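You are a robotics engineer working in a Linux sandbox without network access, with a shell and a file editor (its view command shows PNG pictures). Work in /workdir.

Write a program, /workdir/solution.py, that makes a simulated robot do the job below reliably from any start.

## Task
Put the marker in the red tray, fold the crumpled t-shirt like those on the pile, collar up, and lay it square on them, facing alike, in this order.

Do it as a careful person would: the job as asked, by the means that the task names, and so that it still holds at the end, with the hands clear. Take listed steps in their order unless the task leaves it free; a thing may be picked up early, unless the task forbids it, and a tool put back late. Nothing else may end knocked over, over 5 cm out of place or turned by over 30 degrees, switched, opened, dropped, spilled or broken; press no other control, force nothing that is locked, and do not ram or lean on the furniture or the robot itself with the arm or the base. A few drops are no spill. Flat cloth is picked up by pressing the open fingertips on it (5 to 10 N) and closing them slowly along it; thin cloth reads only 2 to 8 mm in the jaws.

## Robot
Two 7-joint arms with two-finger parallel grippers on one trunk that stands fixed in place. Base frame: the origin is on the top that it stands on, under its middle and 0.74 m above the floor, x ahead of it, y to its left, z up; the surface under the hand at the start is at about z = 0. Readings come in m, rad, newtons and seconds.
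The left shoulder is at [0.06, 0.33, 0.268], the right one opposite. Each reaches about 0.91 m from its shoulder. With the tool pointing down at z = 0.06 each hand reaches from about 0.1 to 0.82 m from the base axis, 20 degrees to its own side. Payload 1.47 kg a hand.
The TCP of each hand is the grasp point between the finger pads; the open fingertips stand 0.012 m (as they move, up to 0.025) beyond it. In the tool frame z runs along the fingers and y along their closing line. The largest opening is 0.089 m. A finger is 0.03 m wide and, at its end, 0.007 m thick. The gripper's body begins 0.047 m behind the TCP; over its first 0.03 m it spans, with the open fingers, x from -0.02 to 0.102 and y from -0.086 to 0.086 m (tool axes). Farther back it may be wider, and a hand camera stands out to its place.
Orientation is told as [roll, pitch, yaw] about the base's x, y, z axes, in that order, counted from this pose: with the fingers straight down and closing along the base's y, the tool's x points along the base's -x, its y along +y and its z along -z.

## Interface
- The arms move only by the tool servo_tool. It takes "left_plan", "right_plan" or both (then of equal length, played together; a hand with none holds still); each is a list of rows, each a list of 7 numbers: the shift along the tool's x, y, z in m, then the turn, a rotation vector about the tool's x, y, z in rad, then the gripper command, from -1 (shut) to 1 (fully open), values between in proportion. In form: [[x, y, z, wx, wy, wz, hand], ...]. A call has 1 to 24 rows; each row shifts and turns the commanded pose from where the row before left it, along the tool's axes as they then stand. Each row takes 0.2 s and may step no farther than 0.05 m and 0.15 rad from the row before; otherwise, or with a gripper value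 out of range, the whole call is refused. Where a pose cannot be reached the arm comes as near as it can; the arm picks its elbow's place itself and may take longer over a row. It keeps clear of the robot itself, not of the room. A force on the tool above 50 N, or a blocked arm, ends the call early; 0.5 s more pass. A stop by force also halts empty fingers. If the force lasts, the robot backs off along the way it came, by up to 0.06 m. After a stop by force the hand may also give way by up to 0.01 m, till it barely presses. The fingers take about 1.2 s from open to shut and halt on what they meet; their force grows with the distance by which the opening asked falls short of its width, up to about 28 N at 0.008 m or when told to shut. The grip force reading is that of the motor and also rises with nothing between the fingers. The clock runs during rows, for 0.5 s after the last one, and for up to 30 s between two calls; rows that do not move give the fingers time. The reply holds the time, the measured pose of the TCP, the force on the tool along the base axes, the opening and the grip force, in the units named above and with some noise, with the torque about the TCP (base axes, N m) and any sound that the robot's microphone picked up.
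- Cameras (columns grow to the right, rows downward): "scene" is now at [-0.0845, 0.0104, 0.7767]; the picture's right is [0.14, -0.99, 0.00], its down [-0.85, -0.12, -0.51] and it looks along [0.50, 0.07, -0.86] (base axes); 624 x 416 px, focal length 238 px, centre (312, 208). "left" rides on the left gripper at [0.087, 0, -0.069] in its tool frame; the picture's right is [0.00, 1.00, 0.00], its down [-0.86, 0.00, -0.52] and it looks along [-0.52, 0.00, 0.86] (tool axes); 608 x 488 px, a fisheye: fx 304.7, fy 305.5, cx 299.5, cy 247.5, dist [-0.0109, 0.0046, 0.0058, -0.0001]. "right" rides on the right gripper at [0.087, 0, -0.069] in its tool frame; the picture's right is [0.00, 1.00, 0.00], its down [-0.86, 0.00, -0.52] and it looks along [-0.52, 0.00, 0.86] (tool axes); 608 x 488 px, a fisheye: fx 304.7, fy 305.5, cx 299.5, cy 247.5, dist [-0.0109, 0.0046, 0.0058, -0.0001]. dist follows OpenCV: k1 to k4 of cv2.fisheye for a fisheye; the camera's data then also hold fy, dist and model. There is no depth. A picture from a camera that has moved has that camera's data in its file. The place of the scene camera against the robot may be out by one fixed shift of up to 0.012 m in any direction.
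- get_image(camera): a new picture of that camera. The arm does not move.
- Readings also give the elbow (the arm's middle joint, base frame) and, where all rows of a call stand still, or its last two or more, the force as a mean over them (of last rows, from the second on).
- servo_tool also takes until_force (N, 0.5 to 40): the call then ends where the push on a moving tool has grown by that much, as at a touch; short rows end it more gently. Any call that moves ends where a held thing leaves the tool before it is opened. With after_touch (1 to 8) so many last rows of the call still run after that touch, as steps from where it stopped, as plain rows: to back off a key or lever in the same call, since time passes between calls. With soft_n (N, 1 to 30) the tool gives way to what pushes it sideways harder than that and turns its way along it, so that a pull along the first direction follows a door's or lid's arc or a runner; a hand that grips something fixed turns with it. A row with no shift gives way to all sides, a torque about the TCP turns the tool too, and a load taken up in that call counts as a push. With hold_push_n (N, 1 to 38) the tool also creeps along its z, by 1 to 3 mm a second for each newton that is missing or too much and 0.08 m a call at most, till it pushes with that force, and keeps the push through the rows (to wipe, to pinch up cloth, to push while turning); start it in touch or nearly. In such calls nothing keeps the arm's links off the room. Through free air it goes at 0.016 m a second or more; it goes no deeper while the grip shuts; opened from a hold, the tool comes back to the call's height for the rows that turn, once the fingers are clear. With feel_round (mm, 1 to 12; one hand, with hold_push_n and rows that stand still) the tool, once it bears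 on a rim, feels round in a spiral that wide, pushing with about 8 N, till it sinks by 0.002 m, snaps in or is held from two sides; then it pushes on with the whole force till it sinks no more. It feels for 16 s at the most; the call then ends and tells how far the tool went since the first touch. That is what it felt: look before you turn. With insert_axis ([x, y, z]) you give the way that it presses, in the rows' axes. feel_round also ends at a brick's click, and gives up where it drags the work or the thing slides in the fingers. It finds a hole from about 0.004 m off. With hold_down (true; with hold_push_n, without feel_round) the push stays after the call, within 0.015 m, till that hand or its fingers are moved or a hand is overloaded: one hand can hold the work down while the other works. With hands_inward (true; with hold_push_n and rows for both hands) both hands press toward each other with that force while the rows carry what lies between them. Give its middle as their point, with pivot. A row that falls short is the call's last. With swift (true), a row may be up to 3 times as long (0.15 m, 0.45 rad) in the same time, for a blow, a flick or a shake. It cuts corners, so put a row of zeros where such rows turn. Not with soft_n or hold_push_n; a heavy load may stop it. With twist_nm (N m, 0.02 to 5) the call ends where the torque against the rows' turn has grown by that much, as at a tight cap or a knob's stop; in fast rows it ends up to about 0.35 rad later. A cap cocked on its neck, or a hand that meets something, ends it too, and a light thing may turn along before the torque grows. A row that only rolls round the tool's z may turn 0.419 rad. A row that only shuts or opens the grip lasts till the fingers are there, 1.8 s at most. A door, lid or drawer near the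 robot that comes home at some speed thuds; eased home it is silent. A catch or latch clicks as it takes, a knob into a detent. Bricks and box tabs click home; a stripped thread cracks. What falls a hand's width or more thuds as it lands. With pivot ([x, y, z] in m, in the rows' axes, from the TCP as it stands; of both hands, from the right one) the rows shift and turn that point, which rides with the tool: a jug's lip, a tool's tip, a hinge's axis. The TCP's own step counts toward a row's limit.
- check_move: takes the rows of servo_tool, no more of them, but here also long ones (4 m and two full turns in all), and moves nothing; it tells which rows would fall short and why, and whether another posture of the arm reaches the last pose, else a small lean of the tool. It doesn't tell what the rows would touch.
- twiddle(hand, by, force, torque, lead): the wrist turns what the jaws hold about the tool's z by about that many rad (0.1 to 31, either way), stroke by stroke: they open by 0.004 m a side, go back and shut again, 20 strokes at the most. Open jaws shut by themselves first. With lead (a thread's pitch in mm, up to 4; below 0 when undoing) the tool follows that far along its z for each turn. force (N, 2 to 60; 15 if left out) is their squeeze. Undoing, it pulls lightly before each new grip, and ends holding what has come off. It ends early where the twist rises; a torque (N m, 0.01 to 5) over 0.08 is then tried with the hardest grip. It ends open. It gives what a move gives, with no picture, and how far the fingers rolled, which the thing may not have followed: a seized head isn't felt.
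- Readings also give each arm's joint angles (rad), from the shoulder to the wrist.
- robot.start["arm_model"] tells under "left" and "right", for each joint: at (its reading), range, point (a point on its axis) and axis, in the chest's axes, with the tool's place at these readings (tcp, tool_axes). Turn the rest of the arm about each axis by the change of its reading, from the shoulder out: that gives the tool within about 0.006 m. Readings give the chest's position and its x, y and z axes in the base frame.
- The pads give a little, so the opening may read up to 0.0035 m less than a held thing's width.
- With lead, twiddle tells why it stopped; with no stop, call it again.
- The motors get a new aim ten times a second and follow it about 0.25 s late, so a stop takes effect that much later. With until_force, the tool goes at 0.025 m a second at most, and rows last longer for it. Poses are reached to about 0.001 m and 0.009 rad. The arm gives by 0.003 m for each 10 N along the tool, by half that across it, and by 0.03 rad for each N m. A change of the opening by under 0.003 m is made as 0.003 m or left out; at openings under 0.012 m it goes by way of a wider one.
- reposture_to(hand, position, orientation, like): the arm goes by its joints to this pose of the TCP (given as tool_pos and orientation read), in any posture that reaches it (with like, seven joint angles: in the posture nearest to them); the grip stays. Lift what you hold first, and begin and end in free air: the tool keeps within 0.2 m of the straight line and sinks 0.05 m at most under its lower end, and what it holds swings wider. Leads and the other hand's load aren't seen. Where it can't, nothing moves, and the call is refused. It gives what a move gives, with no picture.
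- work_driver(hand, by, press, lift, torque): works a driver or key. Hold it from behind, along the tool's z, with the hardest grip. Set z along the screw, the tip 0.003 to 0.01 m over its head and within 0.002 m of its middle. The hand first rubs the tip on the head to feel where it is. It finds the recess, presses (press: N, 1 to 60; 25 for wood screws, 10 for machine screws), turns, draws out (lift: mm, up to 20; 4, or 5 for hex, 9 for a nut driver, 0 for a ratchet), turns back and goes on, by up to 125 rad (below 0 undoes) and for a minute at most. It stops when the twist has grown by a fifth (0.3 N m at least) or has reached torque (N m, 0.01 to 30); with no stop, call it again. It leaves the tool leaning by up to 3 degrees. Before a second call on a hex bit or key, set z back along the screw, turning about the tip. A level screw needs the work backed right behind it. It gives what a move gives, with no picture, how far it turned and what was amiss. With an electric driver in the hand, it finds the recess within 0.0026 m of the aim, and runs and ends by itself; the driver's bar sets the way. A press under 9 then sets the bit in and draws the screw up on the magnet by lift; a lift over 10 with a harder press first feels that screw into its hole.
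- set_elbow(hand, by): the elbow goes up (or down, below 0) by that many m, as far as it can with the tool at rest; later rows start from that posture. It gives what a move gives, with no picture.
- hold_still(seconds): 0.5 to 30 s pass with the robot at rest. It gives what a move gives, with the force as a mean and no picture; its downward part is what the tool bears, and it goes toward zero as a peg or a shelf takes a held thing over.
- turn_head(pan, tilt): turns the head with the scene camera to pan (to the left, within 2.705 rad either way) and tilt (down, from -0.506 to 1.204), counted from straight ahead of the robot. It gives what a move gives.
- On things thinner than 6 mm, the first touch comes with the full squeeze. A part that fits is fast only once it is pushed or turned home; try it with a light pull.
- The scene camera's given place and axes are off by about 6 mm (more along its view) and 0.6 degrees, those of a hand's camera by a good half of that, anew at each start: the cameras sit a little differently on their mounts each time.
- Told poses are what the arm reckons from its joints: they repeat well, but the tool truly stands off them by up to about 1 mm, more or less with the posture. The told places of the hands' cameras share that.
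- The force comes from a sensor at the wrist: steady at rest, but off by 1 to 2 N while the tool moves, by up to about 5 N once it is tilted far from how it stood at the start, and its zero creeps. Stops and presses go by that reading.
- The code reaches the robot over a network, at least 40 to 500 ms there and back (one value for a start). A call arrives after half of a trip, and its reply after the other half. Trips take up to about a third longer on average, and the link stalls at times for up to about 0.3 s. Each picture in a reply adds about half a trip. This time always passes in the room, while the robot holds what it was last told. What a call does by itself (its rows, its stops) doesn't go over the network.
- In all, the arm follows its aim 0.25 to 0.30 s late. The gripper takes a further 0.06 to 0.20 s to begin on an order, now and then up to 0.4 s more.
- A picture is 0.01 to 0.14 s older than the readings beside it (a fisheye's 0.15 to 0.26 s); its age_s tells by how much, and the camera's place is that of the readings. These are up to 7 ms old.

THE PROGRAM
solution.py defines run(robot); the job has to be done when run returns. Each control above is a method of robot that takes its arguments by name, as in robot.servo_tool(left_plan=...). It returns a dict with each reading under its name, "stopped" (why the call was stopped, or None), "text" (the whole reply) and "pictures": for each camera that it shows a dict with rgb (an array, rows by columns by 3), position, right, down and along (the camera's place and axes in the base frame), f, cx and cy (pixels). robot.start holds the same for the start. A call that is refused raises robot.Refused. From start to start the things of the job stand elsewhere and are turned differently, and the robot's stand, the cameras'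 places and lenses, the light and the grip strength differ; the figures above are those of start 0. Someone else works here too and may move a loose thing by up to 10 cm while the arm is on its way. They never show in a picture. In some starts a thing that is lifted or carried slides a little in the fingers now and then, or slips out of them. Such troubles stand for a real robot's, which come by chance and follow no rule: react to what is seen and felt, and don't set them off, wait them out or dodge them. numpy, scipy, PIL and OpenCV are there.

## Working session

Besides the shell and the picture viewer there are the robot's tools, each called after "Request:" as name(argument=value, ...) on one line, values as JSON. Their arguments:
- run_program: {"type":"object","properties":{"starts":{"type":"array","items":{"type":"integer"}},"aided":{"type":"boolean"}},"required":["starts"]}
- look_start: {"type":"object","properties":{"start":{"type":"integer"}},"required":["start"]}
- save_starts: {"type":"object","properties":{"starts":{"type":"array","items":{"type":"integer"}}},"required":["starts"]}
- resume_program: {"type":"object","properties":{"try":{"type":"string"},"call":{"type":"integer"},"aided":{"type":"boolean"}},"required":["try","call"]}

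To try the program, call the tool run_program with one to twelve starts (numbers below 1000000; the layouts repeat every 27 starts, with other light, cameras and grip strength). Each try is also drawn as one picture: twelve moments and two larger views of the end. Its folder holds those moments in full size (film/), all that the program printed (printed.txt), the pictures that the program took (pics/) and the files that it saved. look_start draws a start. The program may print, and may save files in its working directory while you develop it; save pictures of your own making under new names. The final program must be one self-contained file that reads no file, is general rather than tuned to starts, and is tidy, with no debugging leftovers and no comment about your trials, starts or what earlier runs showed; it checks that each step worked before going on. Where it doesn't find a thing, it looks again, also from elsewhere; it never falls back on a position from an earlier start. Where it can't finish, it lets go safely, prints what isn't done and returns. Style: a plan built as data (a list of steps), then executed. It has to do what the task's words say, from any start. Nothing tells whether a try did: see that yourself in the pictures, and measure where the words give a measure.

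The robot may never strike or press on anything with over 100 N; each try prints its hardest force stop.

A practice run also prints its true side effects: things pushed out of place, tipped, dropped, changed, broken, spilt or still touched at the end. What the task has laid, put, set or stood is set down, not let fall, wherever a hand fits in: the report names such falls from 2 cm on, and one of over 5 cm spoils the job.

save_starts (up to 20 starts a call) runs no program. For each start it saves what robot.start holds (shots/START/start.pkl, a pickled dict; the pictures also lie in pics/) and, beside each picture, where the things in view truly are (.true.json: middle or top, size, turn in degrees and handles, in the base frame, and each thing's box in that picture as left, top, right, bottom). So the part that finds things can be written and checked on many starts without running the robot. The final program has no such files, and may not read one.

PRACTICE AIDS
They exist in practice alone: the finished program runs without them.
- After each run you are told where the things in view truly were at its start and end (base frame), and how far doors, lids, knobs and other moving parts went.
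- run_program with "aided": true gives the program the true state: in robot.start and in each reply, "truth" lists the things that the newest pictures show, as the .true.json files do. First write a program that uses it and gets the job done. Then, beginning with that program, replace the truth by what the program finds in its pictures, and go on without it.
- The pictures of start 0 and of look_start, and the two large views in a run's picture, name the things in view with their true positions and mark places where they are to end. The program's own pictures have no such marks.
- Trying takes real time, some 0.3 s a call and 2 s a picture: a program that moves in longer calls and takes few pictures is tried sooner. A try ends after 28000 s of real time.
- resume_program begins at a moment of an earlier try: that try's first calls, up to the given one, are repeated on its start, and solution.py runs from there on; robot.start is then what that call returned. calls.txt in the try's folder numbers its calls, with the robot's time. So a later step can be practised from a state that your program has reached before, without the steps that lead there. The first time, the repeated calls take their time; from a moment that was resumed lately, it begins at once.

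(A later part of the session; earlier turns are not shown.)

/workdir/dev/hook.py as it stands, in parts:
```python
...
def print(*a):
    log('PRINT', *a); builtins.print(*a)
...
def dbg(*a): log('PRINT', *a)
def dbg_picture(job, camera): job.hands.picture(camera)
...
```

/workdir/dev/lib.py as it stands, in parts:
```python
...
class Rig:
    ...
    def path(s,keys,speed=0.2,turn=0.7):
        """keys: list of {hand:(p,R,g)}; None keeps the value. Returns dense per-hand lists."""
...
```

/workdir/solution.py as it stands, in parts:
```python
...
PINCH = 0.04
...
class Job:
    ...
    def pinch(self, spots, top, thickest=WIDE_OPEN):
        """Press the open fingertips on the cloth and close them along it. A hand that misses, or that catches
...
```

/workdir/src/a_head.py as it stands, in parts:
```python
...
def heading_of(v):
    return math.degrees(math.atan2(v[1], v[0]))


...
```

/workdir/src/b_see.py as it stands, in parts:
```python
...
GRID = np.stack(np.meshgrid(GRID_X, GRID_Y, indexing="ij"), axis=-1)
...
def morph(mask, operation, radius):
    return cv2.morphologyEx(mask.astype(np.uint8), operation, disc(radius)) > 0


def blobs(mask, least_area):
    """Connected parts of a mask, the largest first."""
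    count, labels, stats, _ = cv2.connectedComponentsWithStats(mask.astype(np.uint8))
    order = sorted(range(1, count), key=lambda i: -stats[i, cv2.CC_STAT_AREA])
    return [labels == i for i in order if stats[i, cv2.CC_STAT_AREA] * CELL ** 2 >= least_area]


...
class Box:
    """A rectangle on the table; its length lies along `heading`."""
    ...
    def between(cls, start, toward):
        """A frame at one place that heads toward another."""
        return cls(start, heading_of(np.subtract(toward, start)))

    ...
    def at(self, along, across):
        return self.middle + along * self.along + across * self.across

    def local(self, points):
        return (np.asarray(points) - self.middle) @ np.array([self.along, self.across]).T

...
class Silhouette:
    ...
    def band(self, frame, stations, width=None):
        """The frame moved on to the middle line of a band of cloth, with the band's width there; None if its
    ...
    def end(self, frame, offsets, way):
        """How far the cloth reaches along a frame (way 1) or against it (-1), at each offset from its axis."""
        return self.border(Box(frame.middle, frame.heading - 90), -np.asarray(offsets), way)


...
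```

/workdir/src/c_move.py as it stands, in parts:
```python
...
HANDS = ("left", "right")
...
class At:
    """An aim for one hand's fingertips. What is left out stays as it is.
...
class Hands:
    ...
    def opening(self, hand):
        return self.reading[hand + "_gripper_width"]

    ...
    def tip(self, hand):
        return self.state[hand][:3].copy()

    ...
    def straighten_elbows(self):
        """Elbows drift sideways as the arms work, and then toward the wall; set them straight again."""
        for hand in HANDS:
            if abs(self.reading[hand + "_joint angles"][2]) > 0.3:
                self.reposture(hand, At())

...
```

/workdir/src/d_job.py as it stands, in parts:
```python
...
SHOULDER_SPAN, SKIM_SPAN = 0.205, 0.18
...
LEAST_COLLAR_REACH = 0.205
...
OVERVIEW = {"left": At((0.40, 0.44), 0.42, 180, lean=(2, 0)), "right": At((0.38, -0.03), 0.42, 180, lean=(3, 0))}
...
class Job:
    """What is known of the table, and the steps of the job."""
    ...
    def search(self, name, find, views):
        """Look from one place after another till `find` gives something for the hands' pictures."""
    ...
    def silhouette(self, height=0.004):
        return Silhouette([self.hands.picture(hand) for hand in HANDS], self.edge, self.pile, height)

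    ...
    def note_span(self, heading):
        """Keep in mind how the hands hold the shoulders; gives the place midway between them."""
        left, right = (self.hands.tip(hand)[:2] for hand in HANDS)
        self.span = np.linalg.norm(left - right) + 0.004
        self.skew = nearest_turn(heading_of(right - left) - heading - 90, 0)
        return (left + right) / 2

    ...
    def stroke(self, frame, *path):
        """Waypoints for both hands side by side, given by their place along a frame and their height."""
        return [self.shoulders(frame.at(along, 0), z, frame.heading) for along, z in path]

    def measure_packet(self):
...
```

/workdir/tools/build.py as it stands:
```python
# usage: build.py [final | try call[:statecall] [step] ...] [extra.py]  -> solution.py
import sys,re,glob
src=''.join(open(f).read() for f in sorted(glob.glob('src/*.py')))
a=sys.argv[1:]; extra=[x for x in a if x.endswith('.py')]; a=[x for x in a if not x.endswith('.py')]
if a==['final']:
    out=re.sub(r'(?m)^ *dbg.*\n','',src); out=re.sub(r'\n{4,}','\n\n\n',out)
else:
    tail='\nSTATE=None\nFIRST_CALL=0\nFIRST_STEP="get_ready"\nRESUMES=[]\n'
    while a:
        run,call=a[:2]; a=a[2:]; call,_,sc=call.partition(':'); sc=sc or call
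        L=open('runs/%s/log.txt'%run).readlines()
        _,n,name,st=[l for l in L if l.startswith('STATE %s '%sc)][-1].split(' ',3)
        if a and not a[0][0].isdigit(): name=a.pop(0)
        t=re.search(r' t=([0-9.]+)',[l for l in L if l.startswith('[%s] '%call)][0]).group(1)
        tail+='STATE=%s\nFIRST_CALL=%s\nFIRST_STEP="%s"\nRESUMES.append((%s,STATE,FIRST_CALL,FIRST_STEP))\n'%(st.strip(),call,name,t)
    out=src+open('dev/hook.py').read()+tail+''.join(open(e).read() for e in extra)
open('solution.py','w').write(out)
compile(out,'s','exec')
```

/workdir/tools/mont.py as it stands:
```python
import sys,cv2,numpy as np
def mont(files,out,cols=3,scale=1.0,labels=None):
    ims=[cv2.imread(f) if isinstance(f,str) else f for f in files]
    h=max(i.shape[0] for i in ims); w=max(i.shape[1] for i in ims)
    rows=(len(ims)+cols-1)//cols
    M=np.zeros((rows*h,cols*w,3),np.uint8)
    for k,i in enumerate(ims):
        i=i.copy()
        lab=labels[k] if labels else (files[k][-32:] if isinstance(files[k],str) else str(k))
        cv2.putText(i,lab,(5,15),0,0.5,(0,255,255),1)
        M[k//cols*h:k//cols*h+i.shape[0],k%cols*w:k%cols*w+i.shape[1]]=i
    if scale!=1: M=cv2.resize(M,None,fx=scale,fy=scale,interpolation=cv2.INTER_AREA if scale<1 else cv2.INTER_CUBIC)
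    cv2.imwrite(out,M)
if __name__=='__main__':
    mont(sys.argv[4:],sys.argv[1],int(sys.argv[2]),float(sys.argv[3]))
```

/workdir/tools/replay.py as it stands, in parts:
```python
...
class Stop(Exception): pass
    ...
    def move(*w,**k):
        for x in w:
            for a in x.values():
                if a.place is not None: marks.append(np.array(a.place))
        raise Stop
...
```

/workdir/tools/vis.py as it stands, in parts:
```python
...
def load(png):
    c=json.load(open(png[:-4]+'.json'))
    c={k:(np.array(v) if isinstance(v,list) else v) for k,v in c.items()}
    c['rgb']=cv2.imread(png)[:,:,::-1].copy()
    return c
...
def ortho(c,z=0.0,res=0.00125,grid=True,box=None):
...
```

View /workdir/v/m1.png

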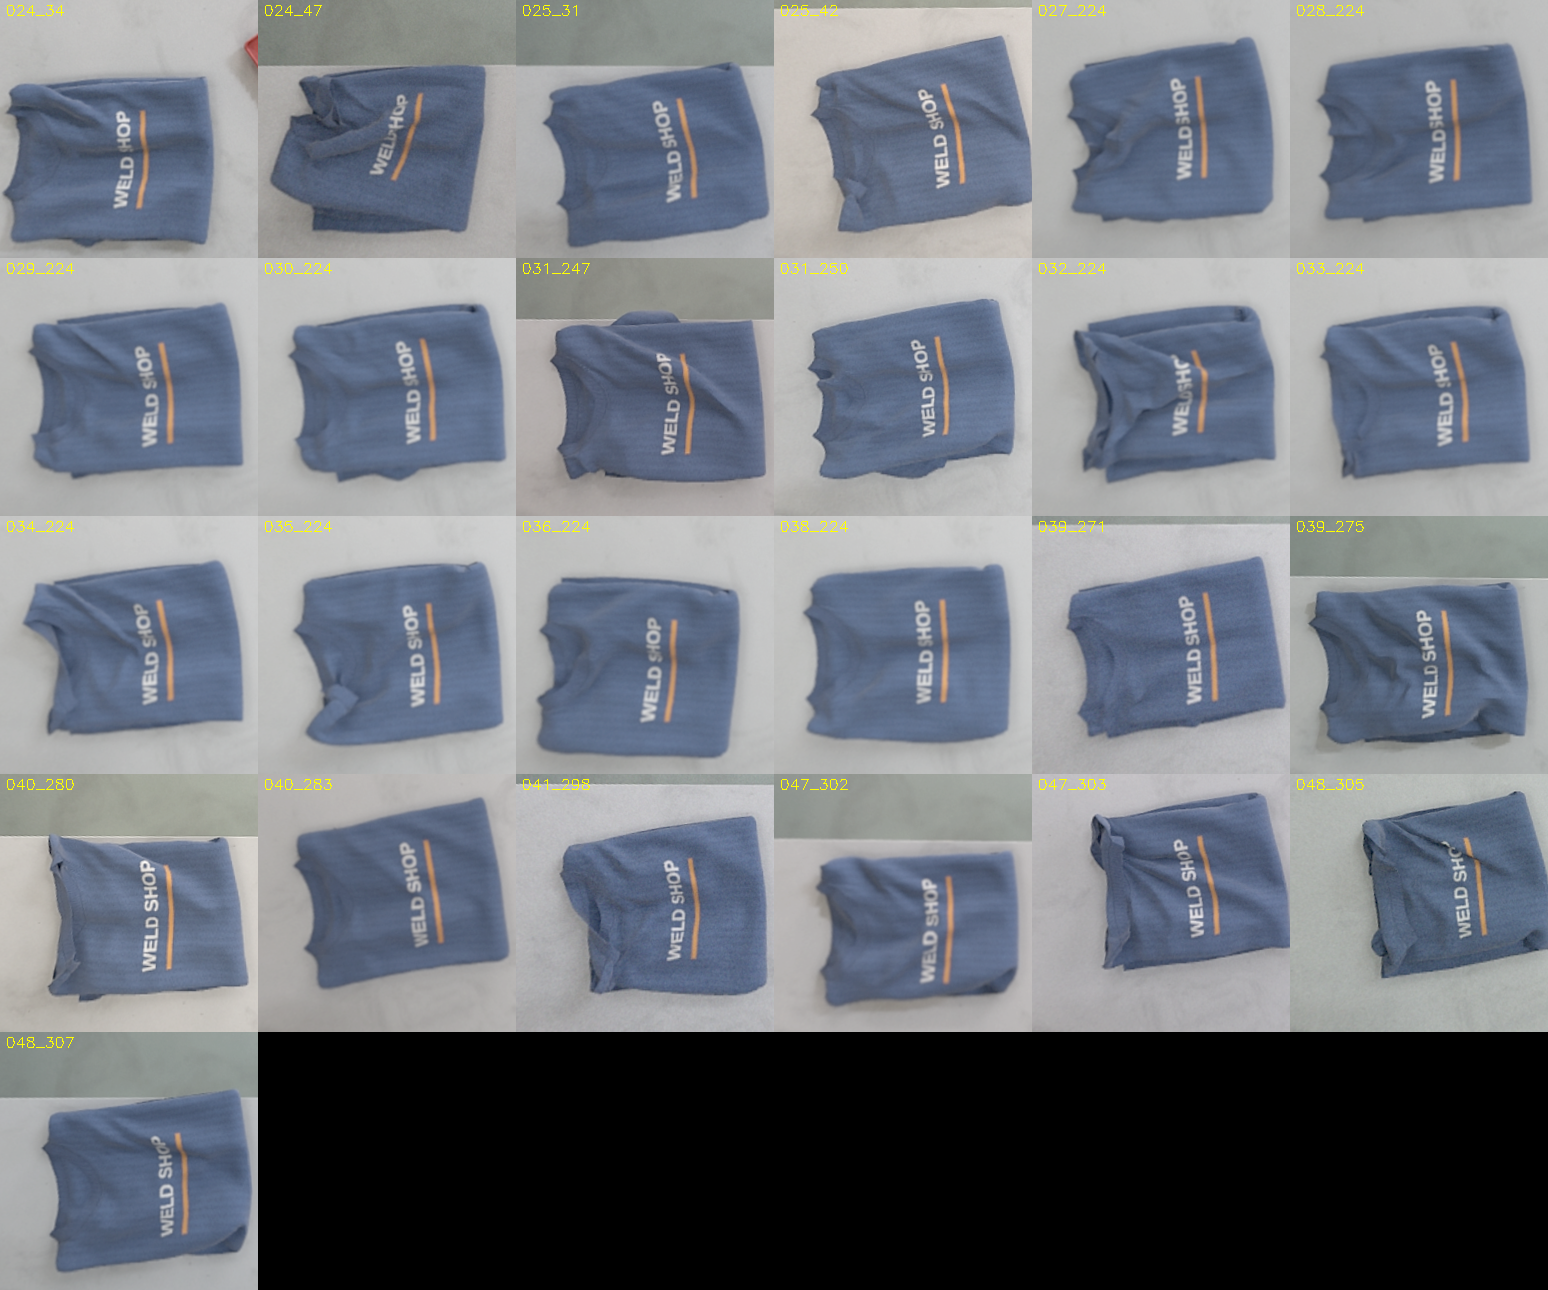

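```bash
cd /workdir; for r in 042 043 044 045 046; do echo "== $r"; f=runs/${r}_start298/solution.py; awk '/def brush_collar/{p=1} p{print} p&&/straighten_elbows|measure_packet\(\)/{p=0}' $f | cut -c1-190 | head -40; done; for r in 047_start303 048_start305; do awk '/^STATE/{s=$3} s ~ /turn_out/' runs/$r/log.txt | cut -c1-150 | head -24; done
```

```text
== 042
    def brush_collar(self):
        """The collar may be left turned back; a stroke that just skims the shoulders turns it out."""
        hands = self.hands
        hands.move(*self.along_hem((0.025, 0.026), (0.045, 0.05), (0.045, 0.075)), speed=0.12)
        dbg_picture(self, "right")
        dbg_picture(self, "left")
        self.span = BRUSH_SPAN
        hands.move(*self.along_hem((-0.10, 0.075), (-0.10, 0.04)))
        hands.move(*self.along_hem((-0.095, 0.021), (-0.01, 0.018), (0.045, 0.012), (0.05, 0.06)), speed=0.09)
        dbg_picture(self, "right")
        dbg_picture(self, "left")
        hands.move(*self.along_hem((0.0, 0.12)), OVERVIEW)
        hands.straighten_elbows()
== 043
    def brush_collar(self):
        """The collar may be left turned back. One hand holds the shirt down, and the other strokes the shoulders."""
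        hands, hem = self.hands, self.hem
        hands.move(*self.along_hem((0.025, 0.026), (0.045, 0.05), (0.045, 0.075)), speed=0.12)
        dbg_picture(self, "right")
        hands.move({"right": At(hem.at(-0.10, 0.08), 0.09), "left": At(hem.at(0.03, -0.11), 0.09)},
                   {"right": At(hem.at(-0.26, 0), 0.07, hem.heading, WIDE_OPEN),
                    "left": At(hem.at(-0.08, -BRUSH_OFFSET), 0.07, grip=0.0)}, {"right": At(z=0.028)})
        hands.touch("right", 0.0, 8.0)
        for side in (-1, 1):
            def stroke(*path):
                return [{"left": At(hem.at(ahead, side * BRUSH_OFFSET), z)} for ahead, z in path]

            hands.move(*stroke((-0.105, 0.07), (-0.105, 0.04)))
            hands.move(*stroke((-0.10, 0.019), (-0.04, 0.017)), speed=0.12)
            dbg_picture(self, "left")
            hands.move(*stroke((-0.01, 0.016), (0.045, 0.010), (0.05, 0.07)), speed=0.12)
        dbg_picture(self, "right")
        hands.move({"right": At(z=0.08)}, OVERVIEW)
        hands.straighten_elbows()
== 044
    def brush_collar(self):
        """The collar may be left turned back. One hand holds the shirt down, and the other strokes the shoulders."""
        hands, hem = self.hands, self.hem
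        hands.move(*self.along_hem((0.025, 0.026), (0.045, 0.05), (0.045, 0.075)), speed=0.12)
        dbg_picture(self, "right")
        hands.move({"right": At(hem.at(-0.10, 0.08), 0.09), "left": At(hem.at(0.03, -0.11), 0.09)},
                   {"right": At(hem.at(-0.26, 0), 0.07, hem.heading, WIDE_OPEN),
                    "left": At(hem.at(-0.08, -BRUSH_OFFSET), 0.07, grip=0.0)}, {"right": At(z=0.015)})
        hands.touch("right", -0.018, 8.0)
        for side in (-1, 1):
            def stroke(*path):
                return [{"left": At(hem.at(ahead, side * BRUSH_OFFSET), z)} for ahead, z in path]

            hands.move(*stroke((-0.105, 0.07), (-0.105, 0.04)))
            hands.move(*stroke((-0.10, 0.019), (-0.04, 0.017)), speed=0.12)
            dbg_picture(self, "left")
            hands.move(*stroke((-0.01, 0.016), (0.045, 0.010), (0.05, 0.07)), speed=0.12)
        dbg_picture(self, "right")
        hands.move({"right": At(z=0.08)}, OVERVIEW)
        hands.straighten_elbows()
== 045
    def brush_collar(self):
        """The collar may be left turned back; a stroke that just skims the shoulders turns it out."""
        hands = self.hands
        hands.move(*self.along_hem((0.025, 0.026), (0.045, 0.05), (0.045, 0.075)), speed=0.12)
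        dbg_picture(self, "right")
        self.span = 2 * BRUSH_OFFSET
        hands.move({hand: At(grip=0.015) for hand in HANDS}, *self.along_hem((-0.04, 0.07), (-0.04, 0.045)))
        dbg_picture(self, "right")
        hands.move(*self.along_hem((-0.036, 0.024), (0.0, 0.022)), speed=0.09)
        dbg_picture(self, "right")
        hands.move(*self.along_hem((0.045, 0.018), (0.05, 0.06)), speed=0.09)
        dbg_picture(self, "right")
        hands.move(*self.along_hem((0.0, 0.12)), OVERVIEW)
        hands.straighten_elbows()
== 046
    def brush_collar(self):
        """The collar may be left turned back; a stroke that just skims the shoulders turns it out."""
        hands = self.hands
        hands.move(*self.along_hem((0.025, 0.026), (0.045, 0.05), (0.045, 0.075)), speed=0.12)
        dbg_picture(self, "right")
        self.span = 2 * BRUSH_OFFSET
        hands.move({hand: At(grip=0.015) for hand in HANDS}, *self.along_hem((-0.10, 0.07), (-0.10, 0.034)))
        dbg_picture(self, "right")
        hands.move(*self.along_hem((-0.03, 0.032)), speed=0.09)
        dbg_picture(self, "right")
        hands.move(*self.along_hem((0.01, 0.03), (0.05, 0.024), (0.055, 0.06)), speed=0.09)
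        dbg_picture(self, "right")
        hands.move(*self.along_hem((0.0, 0.12)), OVERVIEW)
        hands.straighten_elbows()
STATE 95 turn_out_collar ({'edge': 0.6208273421564545, 'tray': ('Box', [0.3667817644168399, -0.2358535889744795], -176.98721265792847, 0.2038231512783
[96] servo_tool rows=14 t=197.1 real=879 
      l [0.4776, 0.1126, 0.0737] [0.0, 0.0, -171.0] F [0.0, -0.3, -0.2] w 0.0149 q [-0.16, 0.3, 0.65, 2.22, -0.28, 0.7, 0.84] E 0.1899
      r [0.3001, 0.084, 0.0752] [0.0, 0.0, -171.0] F [0.2, 0.3, -0.1] w 0.0149 q [0.89, 0.26, 0.16, 2.2, -0.07, 0.69, 0.94] E 0.133
[97] servo_tool rows=14 t=200.7 real=898 
      l [0.4535, 0.2657, 0.0841] [0.0, 0.0, -171.0] F [0.1, -0.1, -0.2] w 0.0149 q [-0.49, 0.02, 0.65, 2.49, -0.02, 0.64, 0.33] E 0.1172
      r [0.2762, 0.237, 0.0854] [0.0, 0.0, -171.0] F [-0.1, 0.1, -0.4] w 0.0149 q [1.07, 0.62, 0.17, 1.61, -0.13, 0.92, 1.13] E 0.1539
[98] servo_tool rows=11 t=203.6 real=900 
      l [0.3989, 0.4401, 0.4444] [-0.0, 2.0, -180.0] F [-0.3, 0.2, -0.1] w 0.0149 q [-0.55, -0.37, 0.17, 1.78, 0.07, 1.69, -0.38] E 0.0152
      r [0.3779, -0.032, 0.4439] [-0.0, 3.0, 180.0] F [0.3, 0.2, -0.9] w 0.0149 q [0.74, -0.11, 0.04, 1.54, -0.03, 1.67, 0.77] E 0.074
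[99] pic c099_left 0.192
[100] pic c100_right 0.188
PRINT packet [0.3914 0.0797] -80.48757199930411 0.36660000000000004 0.26684967320261443
PRINT print [0.3888 0.0207] -81.53856339625611 0.17047051940361255 [-0.058   0.0113] reach [0.2433 0.2389]
STATE 90 turn_out_collar ({'edge': 0.6295836815530924, 'tray': ('Box', [0.4735834487064171, -0.2752457362072832], 178.53119659423828, 0.19906276414417
[91] servo_tool rows=14 t=179.3 real=1086 
      l [0.4703, 0.0946, 0.0748] [-0.0, -0.0, -170.0] F [-0.1, 0.1, 0.0] w 0.0152 q [-0.15, 0.32, 0.69, 2.2, -0.31, 0.72, 0.93] E 0.1939
      r [0.2944, 0.062, 0.0745] [0.0, -0.0, -170.0] F [0.1, 0.1, 0.1] w 0.0144 q [1.08, 0.2, -0.04, 2.28, 0.02, 0.66, 0.84] E 0.115
[92] servo_tool rows=14 t=182.7 real=1108 
      l [0.4429, 0.2476, 0.0851] [-1.0, -0.0, -170.0] F [-0.2, 0.2, -0.2] w 0.0152 q [-0.48, -0.01, 0.7, 2.51, -0.0, 0.64, 0.4] E 0.1089
      r [0.267, 0.2148, 0.0844] [0.0, -0.0, -170.0] F [0.2, -0.1, 0.0] w 0.0144 q [1.19, 0.54, 0.02, 1.73, -0.01, 0.87, 1.04] E 0.131
[93] servo_tool rows=11 t=185.7 real=1110 
      l [0.398, 0.4395, 0.4467] [0.0, 2.0, -180.0] F [-0.3, 0.0, -0.1] w 0.0152 q [-0.55, -0.37, 0.16, 1.78, 0.07, 1.7, -0.38] E 0.015
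      r [0.3798, -0.0307, 0.4441] [0.0, 3.0, -180.0] F [0.1, -0.1, 0.1] w 0.0144 q [0.91, -0.1, -0.13, 1.53, -0.05, 1.67, 0.78] E 0.08
[94] pic c094_left 0.185
[95] pic c095_right 0.21
PRINT packet [0.3845 0.0625] -79.08533296432378 0.34904999999999997 0.27237500000000003
PRINT print [0.3887 0.0054] -80.95131597299974 0.16714952026828073 [-0.057   0.0049] reach [0.226  0.2367]
```

```bash
cd /workdir; python3 - <<'E'
import sys,glob; sys.path.insert(0,'tools')
from vis import *
def br(i): return np.clip(255*(i/255.)**0.55,0,255).astype(np.uint8)
ims=[];lab=[]
for r,n in (('050_start414',106),('050_start414',112),('050_start411',106),('050_start411',112)):
    for c,k in (('left',0),('right',1)):
        ims.append(br(ortho(load('runs/%s/pics/%03d_%s.png'%(r,n+k,c)),0.015,res=0.0007,box=[0.19,0.53,0.08,0.35]))); lab.append('%s %d %s'%(r[9:],n,c))
mont(ims,'v/m1.png',4,1,labels=lab)
E
```

```text
(no output)
```

View /workdir/v/m1.png

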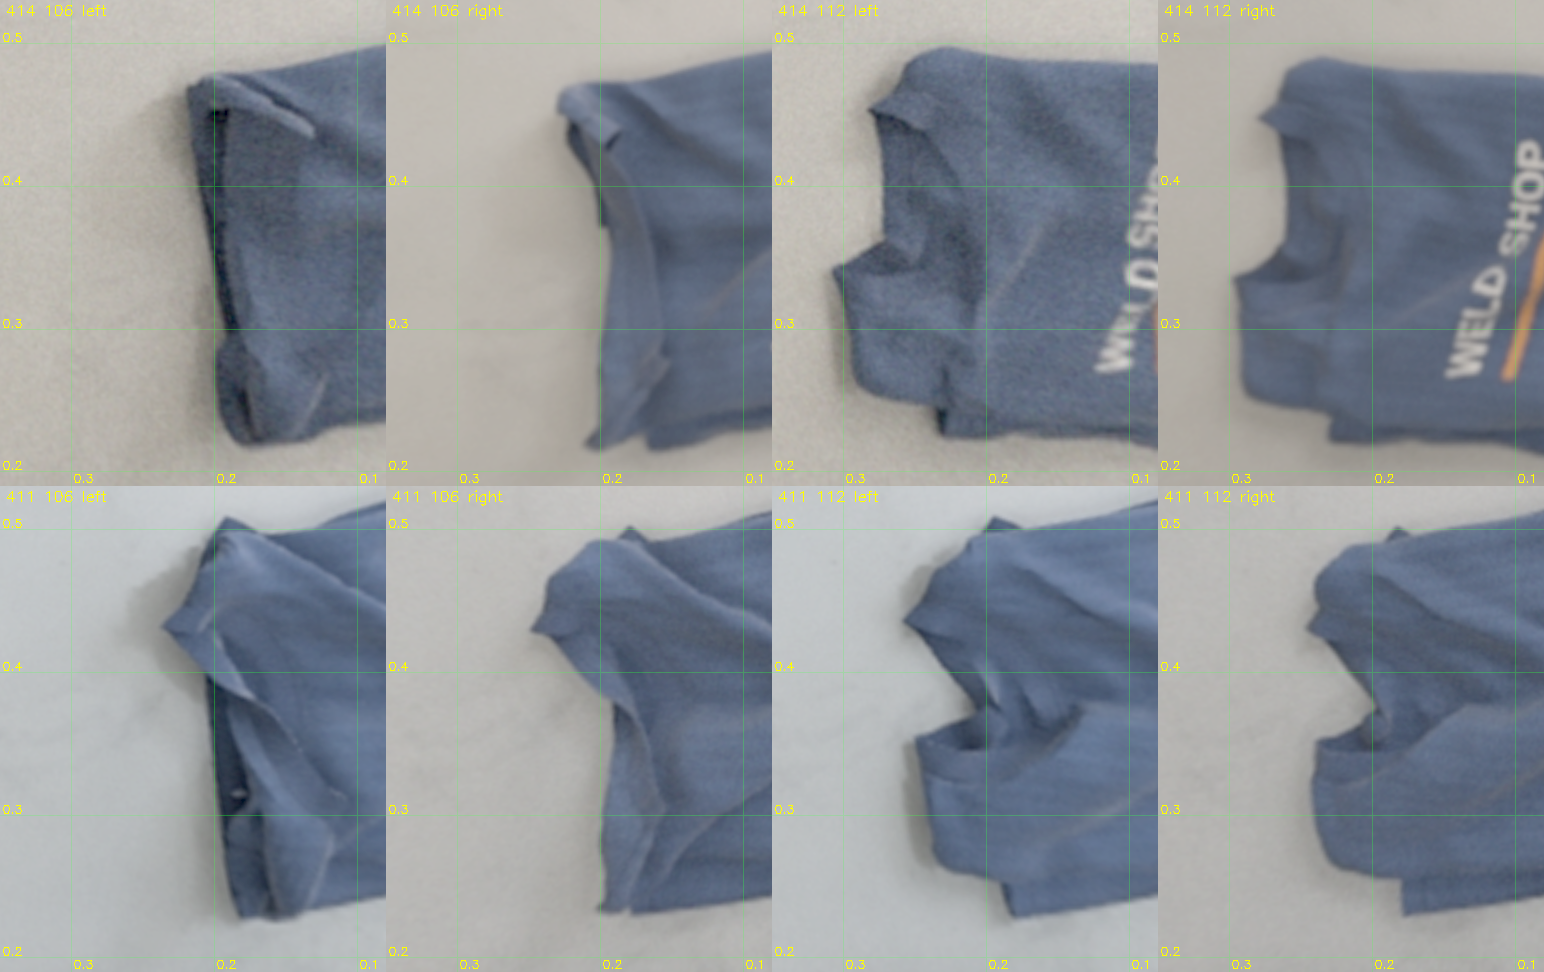

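```bash
cd /workdir; for r in 025_start31 028_start224 038_start224 040_start283 041_start298; do echo "=========== $r"; python3 - $r <<'E'
import sys,re
s=open('runs/%s/solution.py'%sys.argv[1]).read()
print(re.findall(r'(?m)^PINCH.*',s))
for name in ('lift_shoulders','fold_in_half','release'):
    m=list(re.finditer(r'(?ms)^( *)def %s\(.*?(?=^\1def |^\S|^    # )'%name,s))
    if m:
        t=m[-1].group(0); L=[l for l in t.splitlines() if l.strip() and 'dbg' not in l]
        k=[i for i,l in enumerate(L) if 'pinch(' in l or 'hands.move' in l]
        print('\n'.join(l[:170] for l in L[k[0]:]))
        print('  --')
print(*re.findall(r'(?m)^HALF_PATH.*',s))
E
done
```

```text
=========== 025_start31
['PINCH = 0.04']
        self.pinch({hand: (spots[hand], strip.heading + 90, strip.heading) for hand in HANDS}, 0.035)
        middle = self.note_span(strip.heading)
        aloft = np.array([min(0.38, self.edge - 0.135), max(-0.15, self.tray.y_range()[1] + 0.03)])
        heading = heading_of(strip.at(SHIRT_LENGTH, 0) * (1, 0) + (0.0, 0.25) - aloft)
        hands.move(self.shoulders(middle + (0.015, 0.025), 0.07, strip.heading),
                   self.shoulders((0.4 * middle[0] + 0.6 * aloft[0], aloft[1]), 0.22, (strip.heading + heading) / 2),
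                   self.shoulders(aloft, 0.39, heading), speed=0.18)
        self.check_hold("left", "right")
  --
        hands.move(*[self.shoulders(hem.at(back, 0), z, hem.heading)
                     for back, z in ((-0.30, 0.30), (-0.12, 0.19), (-0.028, 0.09), (-0.008, 0.035))], speed=0.16)
        self.check_hold("left", "right")
        self.let_go({hand: SWEEP * hem.along for hand in HANDS})
        self.hem = hem
  --

=========== 028_start224
['PINCH = 0.04']
        self.pinch({hand: (spots[hand], strip.heading + 90, strip.heading) for hand in HANDS}, 0.035)
        middle = self.note_span(strip.heading)
        aloft = np.array([min(0.38, self.edge - 0.135), max(-0.15, self.tray.y_range()[1] + 0.03)])
        heading = heading_of(strip.at(SHIRT_LENGTH, 0) * (1, 0) + (0.0, 0.25) - aloft)
        hands.move(self.shoulders(middle + (0.015, 0.025), 0.07, strip.heading),
                   self.shoulders((0.4 * middle[0] + 0.6 * aloft[0], aloft[1]), 0.22, (strip.heading + heading) / 2),
                   self.shoulders(aloft, 0.39, heading), speed=0.18)
        self.check_hold("left", "right")
  --
        hands.move(*[self.shoulders(hem.at(back, 0), z, hem.heading)
                     for back, z in ((-0.30, 0.30), (-0.12, 0.19), (-0.028, 0.09), (-0.008, 0.035))], speed=0.16)
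        self.check_hold("left", "right")
        self.let_go({hand: SWEEP * hem.along for hand in HANDS})
        self.hem = hem
  --

=========== 038_start224
['PINCH = 0.04']
        self.pinch({hand: (spots[hand], strip.heading + 90, strip.heading) for hand in HANDS}, 0.035)
        middle = self.note_span(strip.heading)
        aloft = np.array([min(0.38, self.edge - 0.135), max(-0.15, self.tray.y_range()[1] + 0.03)])
        heading = heading_of(strip.at(SHIRT_LENGTH, 0) * (1, 0) + (0.0, 0.25) - aloft)
        hands.move(self.shoulders(middle + (0.015, 0.025), 0.07, strip.heading),
                   self.shoulders((0.4 * middle[0] + 0.6 * aloft[0], aloft[1]), 0.22, (strip.heading + heading) / 2),
                   self.shoulders(aloft, 0.39, heading), speed=0.18)
        self.check_hold("left", "right")
  --
        hands.move(*along_hem((-0.30, 0.30), (-0.12, 0.18), (-0.028, 0.085), (-0.012, 0.028)), speed=0.16)
        self.check_hold("left", "right")
        hands.move({hand: At(grip=0.03) for hand in HANDS})
        hands.move(*along_hem((0.025, 0.026), (0.05, 0.05), (0.062, 0.08)), speed=0.12)
        hands.move(self.shoulders(hem.at(0.03, -0.04), 0.15, hem.heading), OVERVIEW)
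        hands.straighten_elbows()
        self.hem = hem
  --

=========== 040_start283
['PINCH = 0.04']
        self.pinch({hand: (spots[hand], strip.heading + 90, strip.heading) for hand in HANDS}, 0.035)
        middle = self.note_span(strip.heading, 0.012)
        aloft = np.array([min(0.38, self.edge - 0.155), max(-0.14, self.tray.y_range()[1] + 0.03)])
        heading = heading_of(strip.at(SHIRT_LENGTH, 0) * (1, 0) + (0.0, 0.25) - aloft)
        hands.move(self.shoulders(middle + (0.015, 0.025), 0.07, strip.heading),
                   self.shoulders((0.4 * middle[0] + 0.6 * aloft[0], aloft[1]), 0.22, (strip.heading + heading) / 2),
                   self.shoulders(aloft, 0.39, heading), speed=0.18)
        self.check_hold("left", "right")
  --
        hands.move(*along_hem((-0.30, 0.30), (-0.12, 0.18), (-0.028, 0.085), (-0.012, 0.028)), speed=0.16)
        self.check_hold("left", "right")
        hands.move({hand: At(grip=0.03) for hand in HANDS})
        hands.move(*along_hem((0.025, 0.026), (0.05, 0.05), (0.062, 0.08)), speed=0.12)
        hands.move(self.shoulders(hem.at(0.03, -0.04), 0.15, hem.heading), OVERVIEW)
        hands.straighten_elbows()
        self.hem = hem
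  --

=========== 041_start298
['PINCH = 0.04']
        self.pinch({hand: (spots[hand], strip.heading + 90, strip.heading) for hand in HANDS}, 0.035, 0.03, FOUR_PLIES)
        middle = self.note_span(strip.heading)
        self.span = SHOULDER_SPAN
        aloft = np.array([min(0.38, self.edge - 0.155), max(-0.14, self.tray.y_range()[1] + 0.03)])
        heading = heading_of(strip.at(SHIRT_LENGTH, 0) * (1, 0) + (0.0, 0.25) - aloft)
        hands.move(self.shoulders(middle + (0.015, 0.025), 0.07, strip.heading),
                   self.shoulders((0.4 * middle[0] + 0.6 * aloft[0], aloft[1]), 0.22, (strip.heading + heading) / 2),
                   self.shoulders(aloft, 0.39, heading), speed=0.18)
        self.check_hold("left", "right")
  --
        hands.move(*along_hem((-0.30, 0.30), (-0.12, 0.18), (-0.028, 0.085), (-0.012, 0.028)), speed=0.16)
        self.check_hold("left", "right")
        hands.move({hand: At(grip=0.03) for hand in HANDS})
        hands.move(*along_hem((0.025, 0.026), (0.05, 0.05), (0.062, 0.08)), speed=0.12)
        hands.move(self.shoulders(hem.at(0.03, -0.04), 0.15, hem.heading), OVERVIEW)
        hands.straighten_elbows()
        self.hem = hem
  --
```

```bash
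cd /workdir; cat > /tmp/pin.py <<'E'
import sys,glob,re; sys.path.insert(0,'tools')
from vis import *
def br(i):
    g=i.astype(float); m=cv2.GaussianBlur(g.mean(-1),(0,0),14)[...,None]
    return np.clip(130+ (g.mean(-1,keepdims=True)/m-1)*520+0*g,0,255).astype(np.uint8)
ims=[];lab=[]
for r in '039_start271 039_start275 040_start280 040_start283 041_start298 041_start301 047_start302 047_start303 048_start305 048_start307'.split():
    R='runs/'+r; L=open(R+'/log.txt').read().splitlines()
    i=[k for k,l in enumerate(L) if re.match(r'STATE \d+ lift_shoulders',l)][0]
    j=[k for k,l in enumerate(L) if k>i and l.startswith('STATE')]; j=j[0] if j else len(L)
    pic=[re.search(r'c\d+_right',l).group(0) for l in L[i:j] if '_right' in l and 'pic' in l][0]
    P=[]
    for l in L[i:j]:
        m=re.match(r' +([lr]) (\[.*?\]) (\[.*?\]) F (\[.*?\]) w ([\d.]+)',l)
        if m:
            p,o,F=[eval(x) for x in m.groups()[1:4]]; w=float(m.group(5))
            if w<0.012 and p[2]<0.045: P.append((m.group(1),p,o,F,w))
    res=0.0007; c=np.mean([p[1][:2] for p in P],0); box=[c[0]-0.16,c[0]+0.16,c[1]-0.09,c[1]+0.12]
    im=br(ortho(load(R+'/'+pic+'.png'),0.008,res=res,grid=False,box=box))
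    px=lambda q:(int((box[3]-q[1])/res),int((box[1]-q[0])/res))
    from scipy.spatial.transform import Rotation as Ro
    for h,p,o,F,w in P:
        T=Ro.from_euler('xyz',o,degrees=True); tip=np.array(p)+0.025*T.apply([0,0,-1]); u=T.apply([0,1,0])[:2]; v=T.apply([1,0,0])[:2]
        for s in (1,-1):
            q=[tip[:2]+s*a*u+b*v for a,b in ((0.02,0.015),(0.027,0.015),(0.027,-0.015),(0.02,-0.015))]
            cv2.polylines(im,[np.array([px(x) for x in q])],True,(0,0,255) if w>0.0043 else (0,200,0),1)
    print(r,[(h,round(w*1000,1),round(p[2]-0.025,4),F) for h,p,o,F,w in P])
    ims.append(im[:456,:300]);lab.append(r[9:]+' '+' '.join('%s%.1f'%(p[0],p[4]*1000) for p in P))
mont(ims,'v/m1.png',5,1,labels=lab)
E
python3 /tmp/pin.py
```

```text
039_start271 [('l', 2.8, 0.0044, [-0.3, 0.8, 3.4]), ('r', 2.8, 0.0048, [0.5, 1.5, 6.4])]
039_start275 [('l', 7.2, 0.0054, [-0.6, 0.6, 5.0]), ('r', 4.0, 0.004, [0.2, 0.7, 6.0])]
040_start280 [('l', 6.5, 0.005, [-0.6, 0.5, 4.3]), ('r', 6.5, 0.0045, [0.0, 0.9, 4.6])]
040_start283 [('l', 3.6, 0.0044, [-0.5, 1.6, 4.1]), ('r', 3.6, 0.0046, [0.0, 0.3, 6.2])]
041_start298 [('l', 3.4, 0.0056, [-0.4, 0.6, 3.5]), ('r', 0.0, 0.0041, [0.3, 0.5, 2.6]), ('r', 2.7, 0.0046, [0.6, 0.1, 4.7])]
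041_start301 [('l', 4.0, 0.005, [-0.7, 0.9, 3.1]), ('r', 4.0, 0.0045, [-0.2, 0.5, 3.2])]
047_start302 [('l', 3.5, 0.0046, [-0.3, 0.6, 4.5]), ('r', 3.5, 0.0043, [0.1, -0.4, 5.8])]
047_start303 [('l', 6.7, 0.0044, [-0.7, 0.9, 4.4]), ('r', 4.0, 0.0041, [0.2, 0.1, 4.8]), ('l', 7.6, 0.0056, [-0.4, 0.8, 7.0])]
048_start305 [('l', 6.4, 0.0057, [-0.5, 1.0, 4.0]), ('r', 4.8, 0.0042, [0.7, 1.0, 5.1]), ('l', 5.6, 0.0056, [0.0, 0.7, 4.1])]
048_start307 [('l', 4.4, 0.0042, [0.2, 0.3, 3.6]), ('r', 4.4, 0.0044, [-0.3, 0.7, 4.7])]
```

View /workdir/v/m1.png

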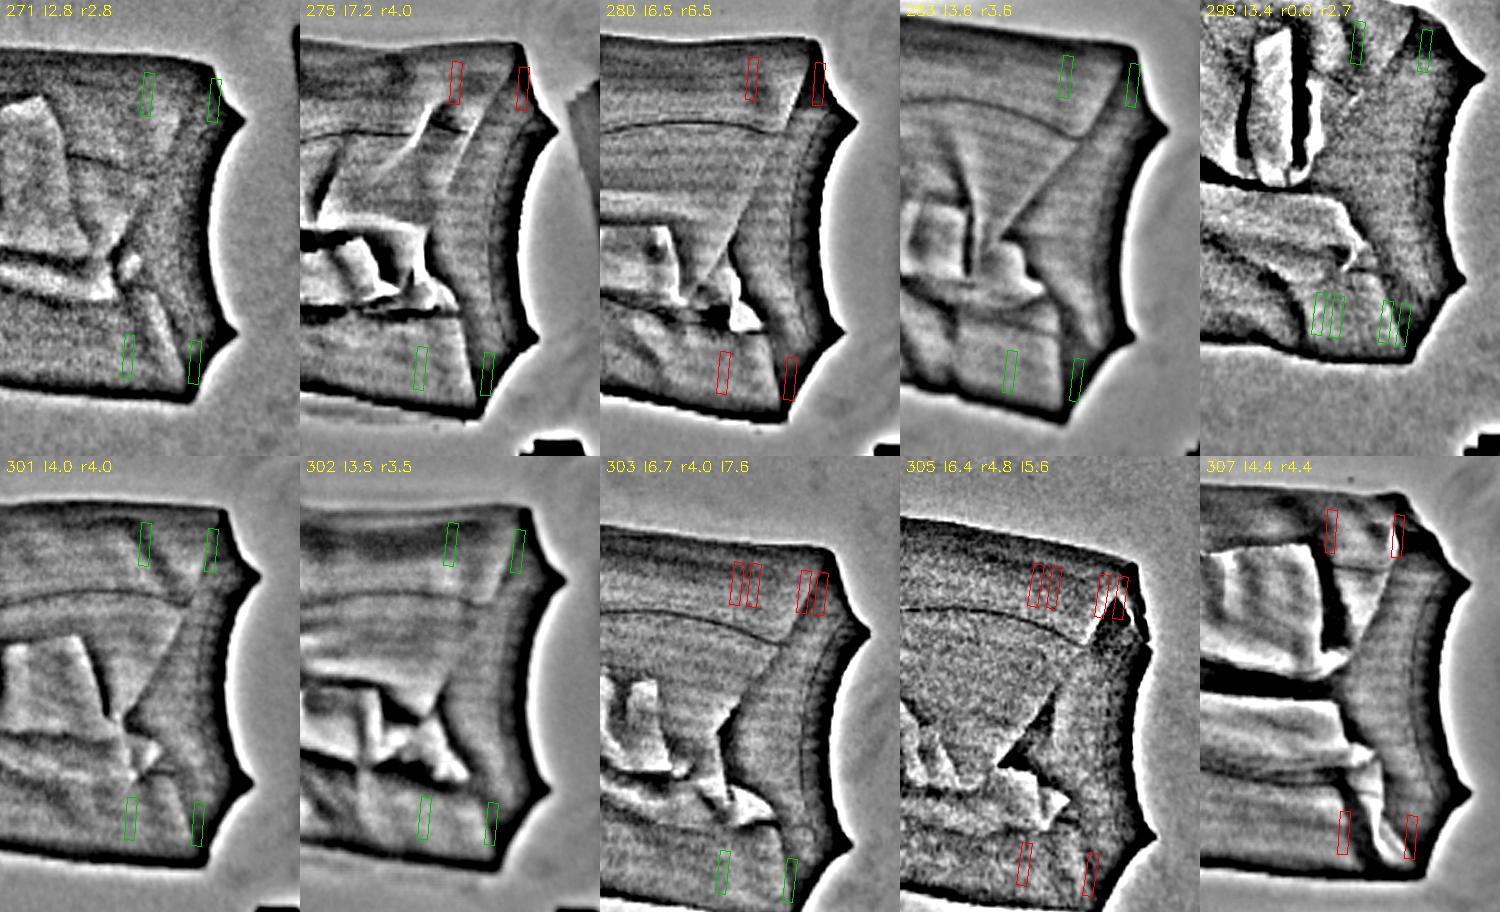

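```bash
cd /workdir; sed -n 68,86p runs/050_start414/calls.txt; grep -h "^STATE .* fold_in_half" runs/048*/log.txt runs/047*/log.txt | cut -c1-1300 | sed -E "s/([0-9]\.[0-9]{4})[0-9]+/\1/g" | grep -oE "'span.*'hem'"; grep -h "^STATE .* fold_in_half" runs/048_start307/log.txt | sed -E "s/([0-9]\.[0-9]{4})[0-9]+/\1/g"; sed -n '/^def carry_out/,$p' src/d_job.py; sed -n '/def fold_in_half/,/def measure_packet/p' src/d_job.py
```

```text
68 159.2 s servo_tool
69 159.5 s get_image
70 159.9 s get_image
71 164.6 s servo_tool
72 167.0 s servo_tool
73 169.4 s servo_tool
74 172.4 s servo_tool
75 176.4 s servo_tool
76 176.7 s get_image
77 177.1 s get_image
78 181.9 s servo_tool
79 183.5 s servo_tool
80 185.5 s servo_tool
81 188.7 s servo_tool
82 189.0 s get_image
83 189.4 s get_image
84 193.8 s servo_tool
85 197.4 s servo_tool
86 200.3 s servo_tool
'span': 0.205, 'skew': 6.3356, 'lip': 0.0693, 'hem'
'span': 0.205, 'skew': 6.4798, 'lip': 0.0683, 'hem'
'span': 0.205, 'skew': 0.5628, 'lip': 0.0572, 'hem'
'span': 0.205, 'skew': 3.9365, 'lip': 0.0663, 'hem'
STATE 88 fold_in_half ({'edge': 0.4730, 'tray': ('Box', [0.3085, -0.2823], 174.4006, 0.2081, 0.1116), 'pile': ('Box', [0.1850, 0.5859], 0.6820, 0.3410, 0.2777), 'tray_home': ('Box', [0.3086, -0.2363], 174.6106, 0.2081, 0.1114), 'pile_home': None, 'shirt': ('Box', [0.2646, -0.1627], 88.1970, 0.0, 0.0), 'folds': {'left': 0.1505, 'right': 0.1404}, 'far_parts': {'left': ('Box', [0.2026, -0.1608], 88.1970, 0.0, 0.0), 'right': ('Box', [0.1473, -0.1590], 88.1970, 0.0, 0.0)}, 'span': 0.205, 'skew': 6.4798, 'lip': 0.0683, 'hem': None, 'packet': None, 'from_print': None, 'collar_reach': None, 'hold': None, 'from_hem': 0.027}, {'left': ('np', [0.4148, -0.1282, 0.39, 180.0764, 3.6733, -4.7440, 0.0]), 'right': ('np', [0.2112, -0.1517, 0.39, 180.0764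, -14.2292, -16.7788, 0.0])})
def carry_out(steps, job):
    """Work through a list of steps, going back where one fails and may be retried; gives the steps left undone."""
    actions = [step.action for step in steps]
    index, retries = 0, RETRIES
    dbg_start = dbg_restore(job, steps); index = dbg_start
    while index < len(steps):
        step = steps[index]
        dbg_state(job, step.action.__name__)
        trouble = attempt(step.action, job)
        if trouble is None:
            index += 1
            continue
        print(f"Could not {step.aim}: {trouble}.")
        attempt(Job.stand_clear, job)
        if step.retry_from is None or not retries:
            break
        index, retries = actions.index(step.retry_from), retries - 1
    return steps[index:]


def run(robot):
    job = Job(robot)
    undone = carry_out(PLAN, job)
    for step in TIDY_UP:
        undone += carry_out([step], job)
    if undone:
        print("Not done: " + "; ".join(step.aim for step in undone) + ".")
    else:
        print("Done: the marker is in the tray, and the shirt lies folded on the pile.")
    def fold_in_half(self):
        hands = self.hands
        dbg_picture(self, "scene")
        seen = self.silhouette(0.008)
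        held = (hands.tip("left")[:2] + hands.tip("right")[:2]) / 2
        lying = blobs(morph(seen.cloth & (GRID[..., 1] > held[1] + 0.16), cv2.MORPH_OPEN, 0.02), 0.02)
        if not lying:
            raise Trouble("the lower half is not seen")
        rough = Box.between(held, GRID[lying[0]].mean(axis=0))
        reach = np.percentile(rough.local(GRID[lying[0]])[:, 0], 97)
        lower = seen.band(Box(rough.at(reach - 0.05, 0), rough.heading), np.arange(-0.07, 0.02, 0.008))
        if lower is None or abs(lower.width - STRIP_WIDTH) > 0.06:
            raise Trouble("the lower half does not lie flat")
        axis = Box(lower.middle, heading_of(lower.middle - held))
        ends = seen.end(axis, np.arange(-0.09, 0.091, 0.01), 1)
        if not np.isfinite(ends).any():
            raise Trouble("the hem is not seen")
        self.hem = Box(axis.at(np.nanmedian(ends), 0), axis.heading, width=lower.width)
        dbg("hem", self.hem.middle, self.hem.heading, self.hem.width, lower.heading, self.lip)
        goal = Box(self.hem.at(HEM_TO_COLLAR - self.lip - 0.022, 0), self.hem.heading)
        hands.move(*self.stroke(goal, (-0.29, 0.30), (-0.11, 0.18), (-0.022, 0.085), (0.0, 0.028)), speed=0.16)
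        self.check_hold("left", "right")
        hands.move({hand: At(grip=0.03) for hand in HANDS})
        hands.move(*self.stroke(goal, (0.037, 0.026), (0.06, 0.05), (0.065, 0.075)), speed=0.12)
        dbg_picture(self, "right")
        hands.move(*self.stroke(goal, (0.02, 0.12)), OVERVIEW)
        hands.straighten_elbows()

    def stroke(self, frame, *path):
        """Waypoints for both hands side by side, given by their place along a frame and their height."""
        return [self.shoulders(frame.at(along, 0), z, frame.heading) for along, z in path]

    def measure_packet(self):
```

```bash
cd /workdir; cat > dev/x_half.py <<'E'

FIRST_STEP="fold_in_half"; FIRST_CALL=75
_init=Job.__init__
def init(self, robot):
    _init(self, robot)
    self.edge=EDGE; self.pile=Box(PILE,0.0,0.343,0.279); self.tray=Box((0.36,-0.33),170,0.2,0.11)
    self.note_span(self.hands.state["left"][3]-90); self.span=SHOULDER_SPAN; self.lip=0.064
    dbg("init", self.skew, self.hands.opening("left"), self.hands.opening("right"))
Job.__init__=init
def fold_in_half(self):
    hands = self.hands
    seen = self.silhouette(0.008)
    held = (hands.tip("left")[:2] + hands.tip("right")[:2]) / 2
    lying = blobs(morph(seen.cloth & (GRID[..., 1] > held[1] + 0.16), cv2.MORPH_OPEN, 0.02), 0.02)
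    rough = Box.between(held, GRID[lying[0]].mean(axis=0))
    reach = np.percentile(rough.local(GRID[lying[0]])[:, 0], 97)
    lower = seen.band(Box(rough.at(reach - 0.05, 0), rough.heading), np.arange(-0.07, 0.02, 0.008))
    axis = Box(lower.middle, heading_of(lower.middle - held))
    ends = seen.end(axis, np.arange(-0.09, 0.091, 0.01), 1)
    self.hem = Box(axis.at(np.nanmedian(ends), 0), axis.heading, width=lower.width)
    dbg("hem", self.hem.middle, self.hem.heading, self.hem.width, lower.heading, self.lip)
    goal = Box(self.hem.at(0.064 - self.lip - 0.022, 0), self.hem.heading)
    release(self, goal)
    hands.move(*self.stroke(goal, (0.02, 0.12)), OVERVIEW)
    hands.straighten_elbows()
def both(self):
    for c in ("left","right"): dbg_picture(self, c)
def turn_out_collar(self):
    hands = self.hands
    for height in SKIMS:
        if self.collar_reach > LEAST_COLLAR_REACH:
            return
        bar = Box(self.packet.at(-self.from_print.middle[0], 0), self.packet.heading + 180)
        self.span, self.skew = SKIM_SPAN, 0.0
        hands.move({hand: At(grip=0.015) for hand in HANDS}, *self.stroke(bar, (0.09, 0.10), (0.09, 0.055)))
        hands.move(*self.stroke(bar, (0.09, height), (0.22, height), (0.235, 0.07)), speed=0.09)
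        hands.move(*self.stroke(bar, (0.18, 0.12)), OVERVIEW)
        hands.straighten_elbows()
        self.measure_packet()
SKIMS=(0.040,0.032)
PLAN=[s._replace(action=globals().get(s.action.__name__,s.action),retry_from=None) for s in PLAN]
TIDY_UP=[]
PLAN=PLAN[:[s.action.__name__ for s in PLAN].index("fetch_pile")]
EDGE=0.57; PILE=(0.286,0.592)
E
cat > dev/x_r1.py <<'E'
def release(self, goal):
    hands=self.hands
    hands.move(*self.stroke(goal, (-0.29, 0.30), (-0.11, 0.185), (-0.022, 0.095), (0.0, 0.045)), speed=0.16)
    both(self)
    hands.move({hand: At(grip=0.05) for hand in HANDS})
    both(self)
    hands.move(*self.stroke(goal, (0.05, 0.05)), speed=0.12)
    both(self)
    hands.move(*self.stroke(goal, (0.06, 0.10)), speed=0.12)
E
python3 tools/build.py dev/x_half.py dev/x_r1.py
```

```text
(no output)
```

Request:
resume_program(try="050_start414", call=75)

```text
start 414: the program ran to its end; ended at 204 s after 20 calls; force stops 0; side effects: none; picture: runs/051_start414/film.png
truly, at the start (base frame, m): marker middle [0.515, 0.519, 0.01], turned 107.0 degrees; red tray top [0.364, -0.249, 0.004], turned 74.0 degrees; blue work t-shirt middle [0.352, 0.154, 0.02], its own corners (two of the hem, then the upper outer ends) [[0.428, -0.099, 0.01], [0.367, 0.095, 0.001], [0.333, 0.195, 0.02], [0.362, -0.111, 0.006]], the middle of its top edge [0.324, 0.108, 0.002], 25% lying open; folded blue t-shirt middle [0.277, 0.589, 0.029], turned 91.0 degrees; folded blue t-shirt middle [0.271, 0.583, 0.01], turned 89.0 degrees; red tray middle [0.364, -0.249, 0.013], turned 74.0 degrees
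truly, at the end (base frame, m): marker middle [0.367, -0.3, 0.014], turned 163.0 degrees; red tray top [0.362, -0.297, 0.004], turned 73.0 degrees; blue work t-shirt middle [0.365, 0.057, 0.016], its own corners (two of the hem, then the upper outer ends) [[0.272, 0.178, 0.006], [0.375, 0.203, 0.017], [0.454, 0.087, 0.018], [0.328, 0.078, 0.029]], the middle of its top edge [0.363, 0.214, 0.002], 26% lying open
Done: the marker is in the tray, and the shirt lies folded on the pile.
```

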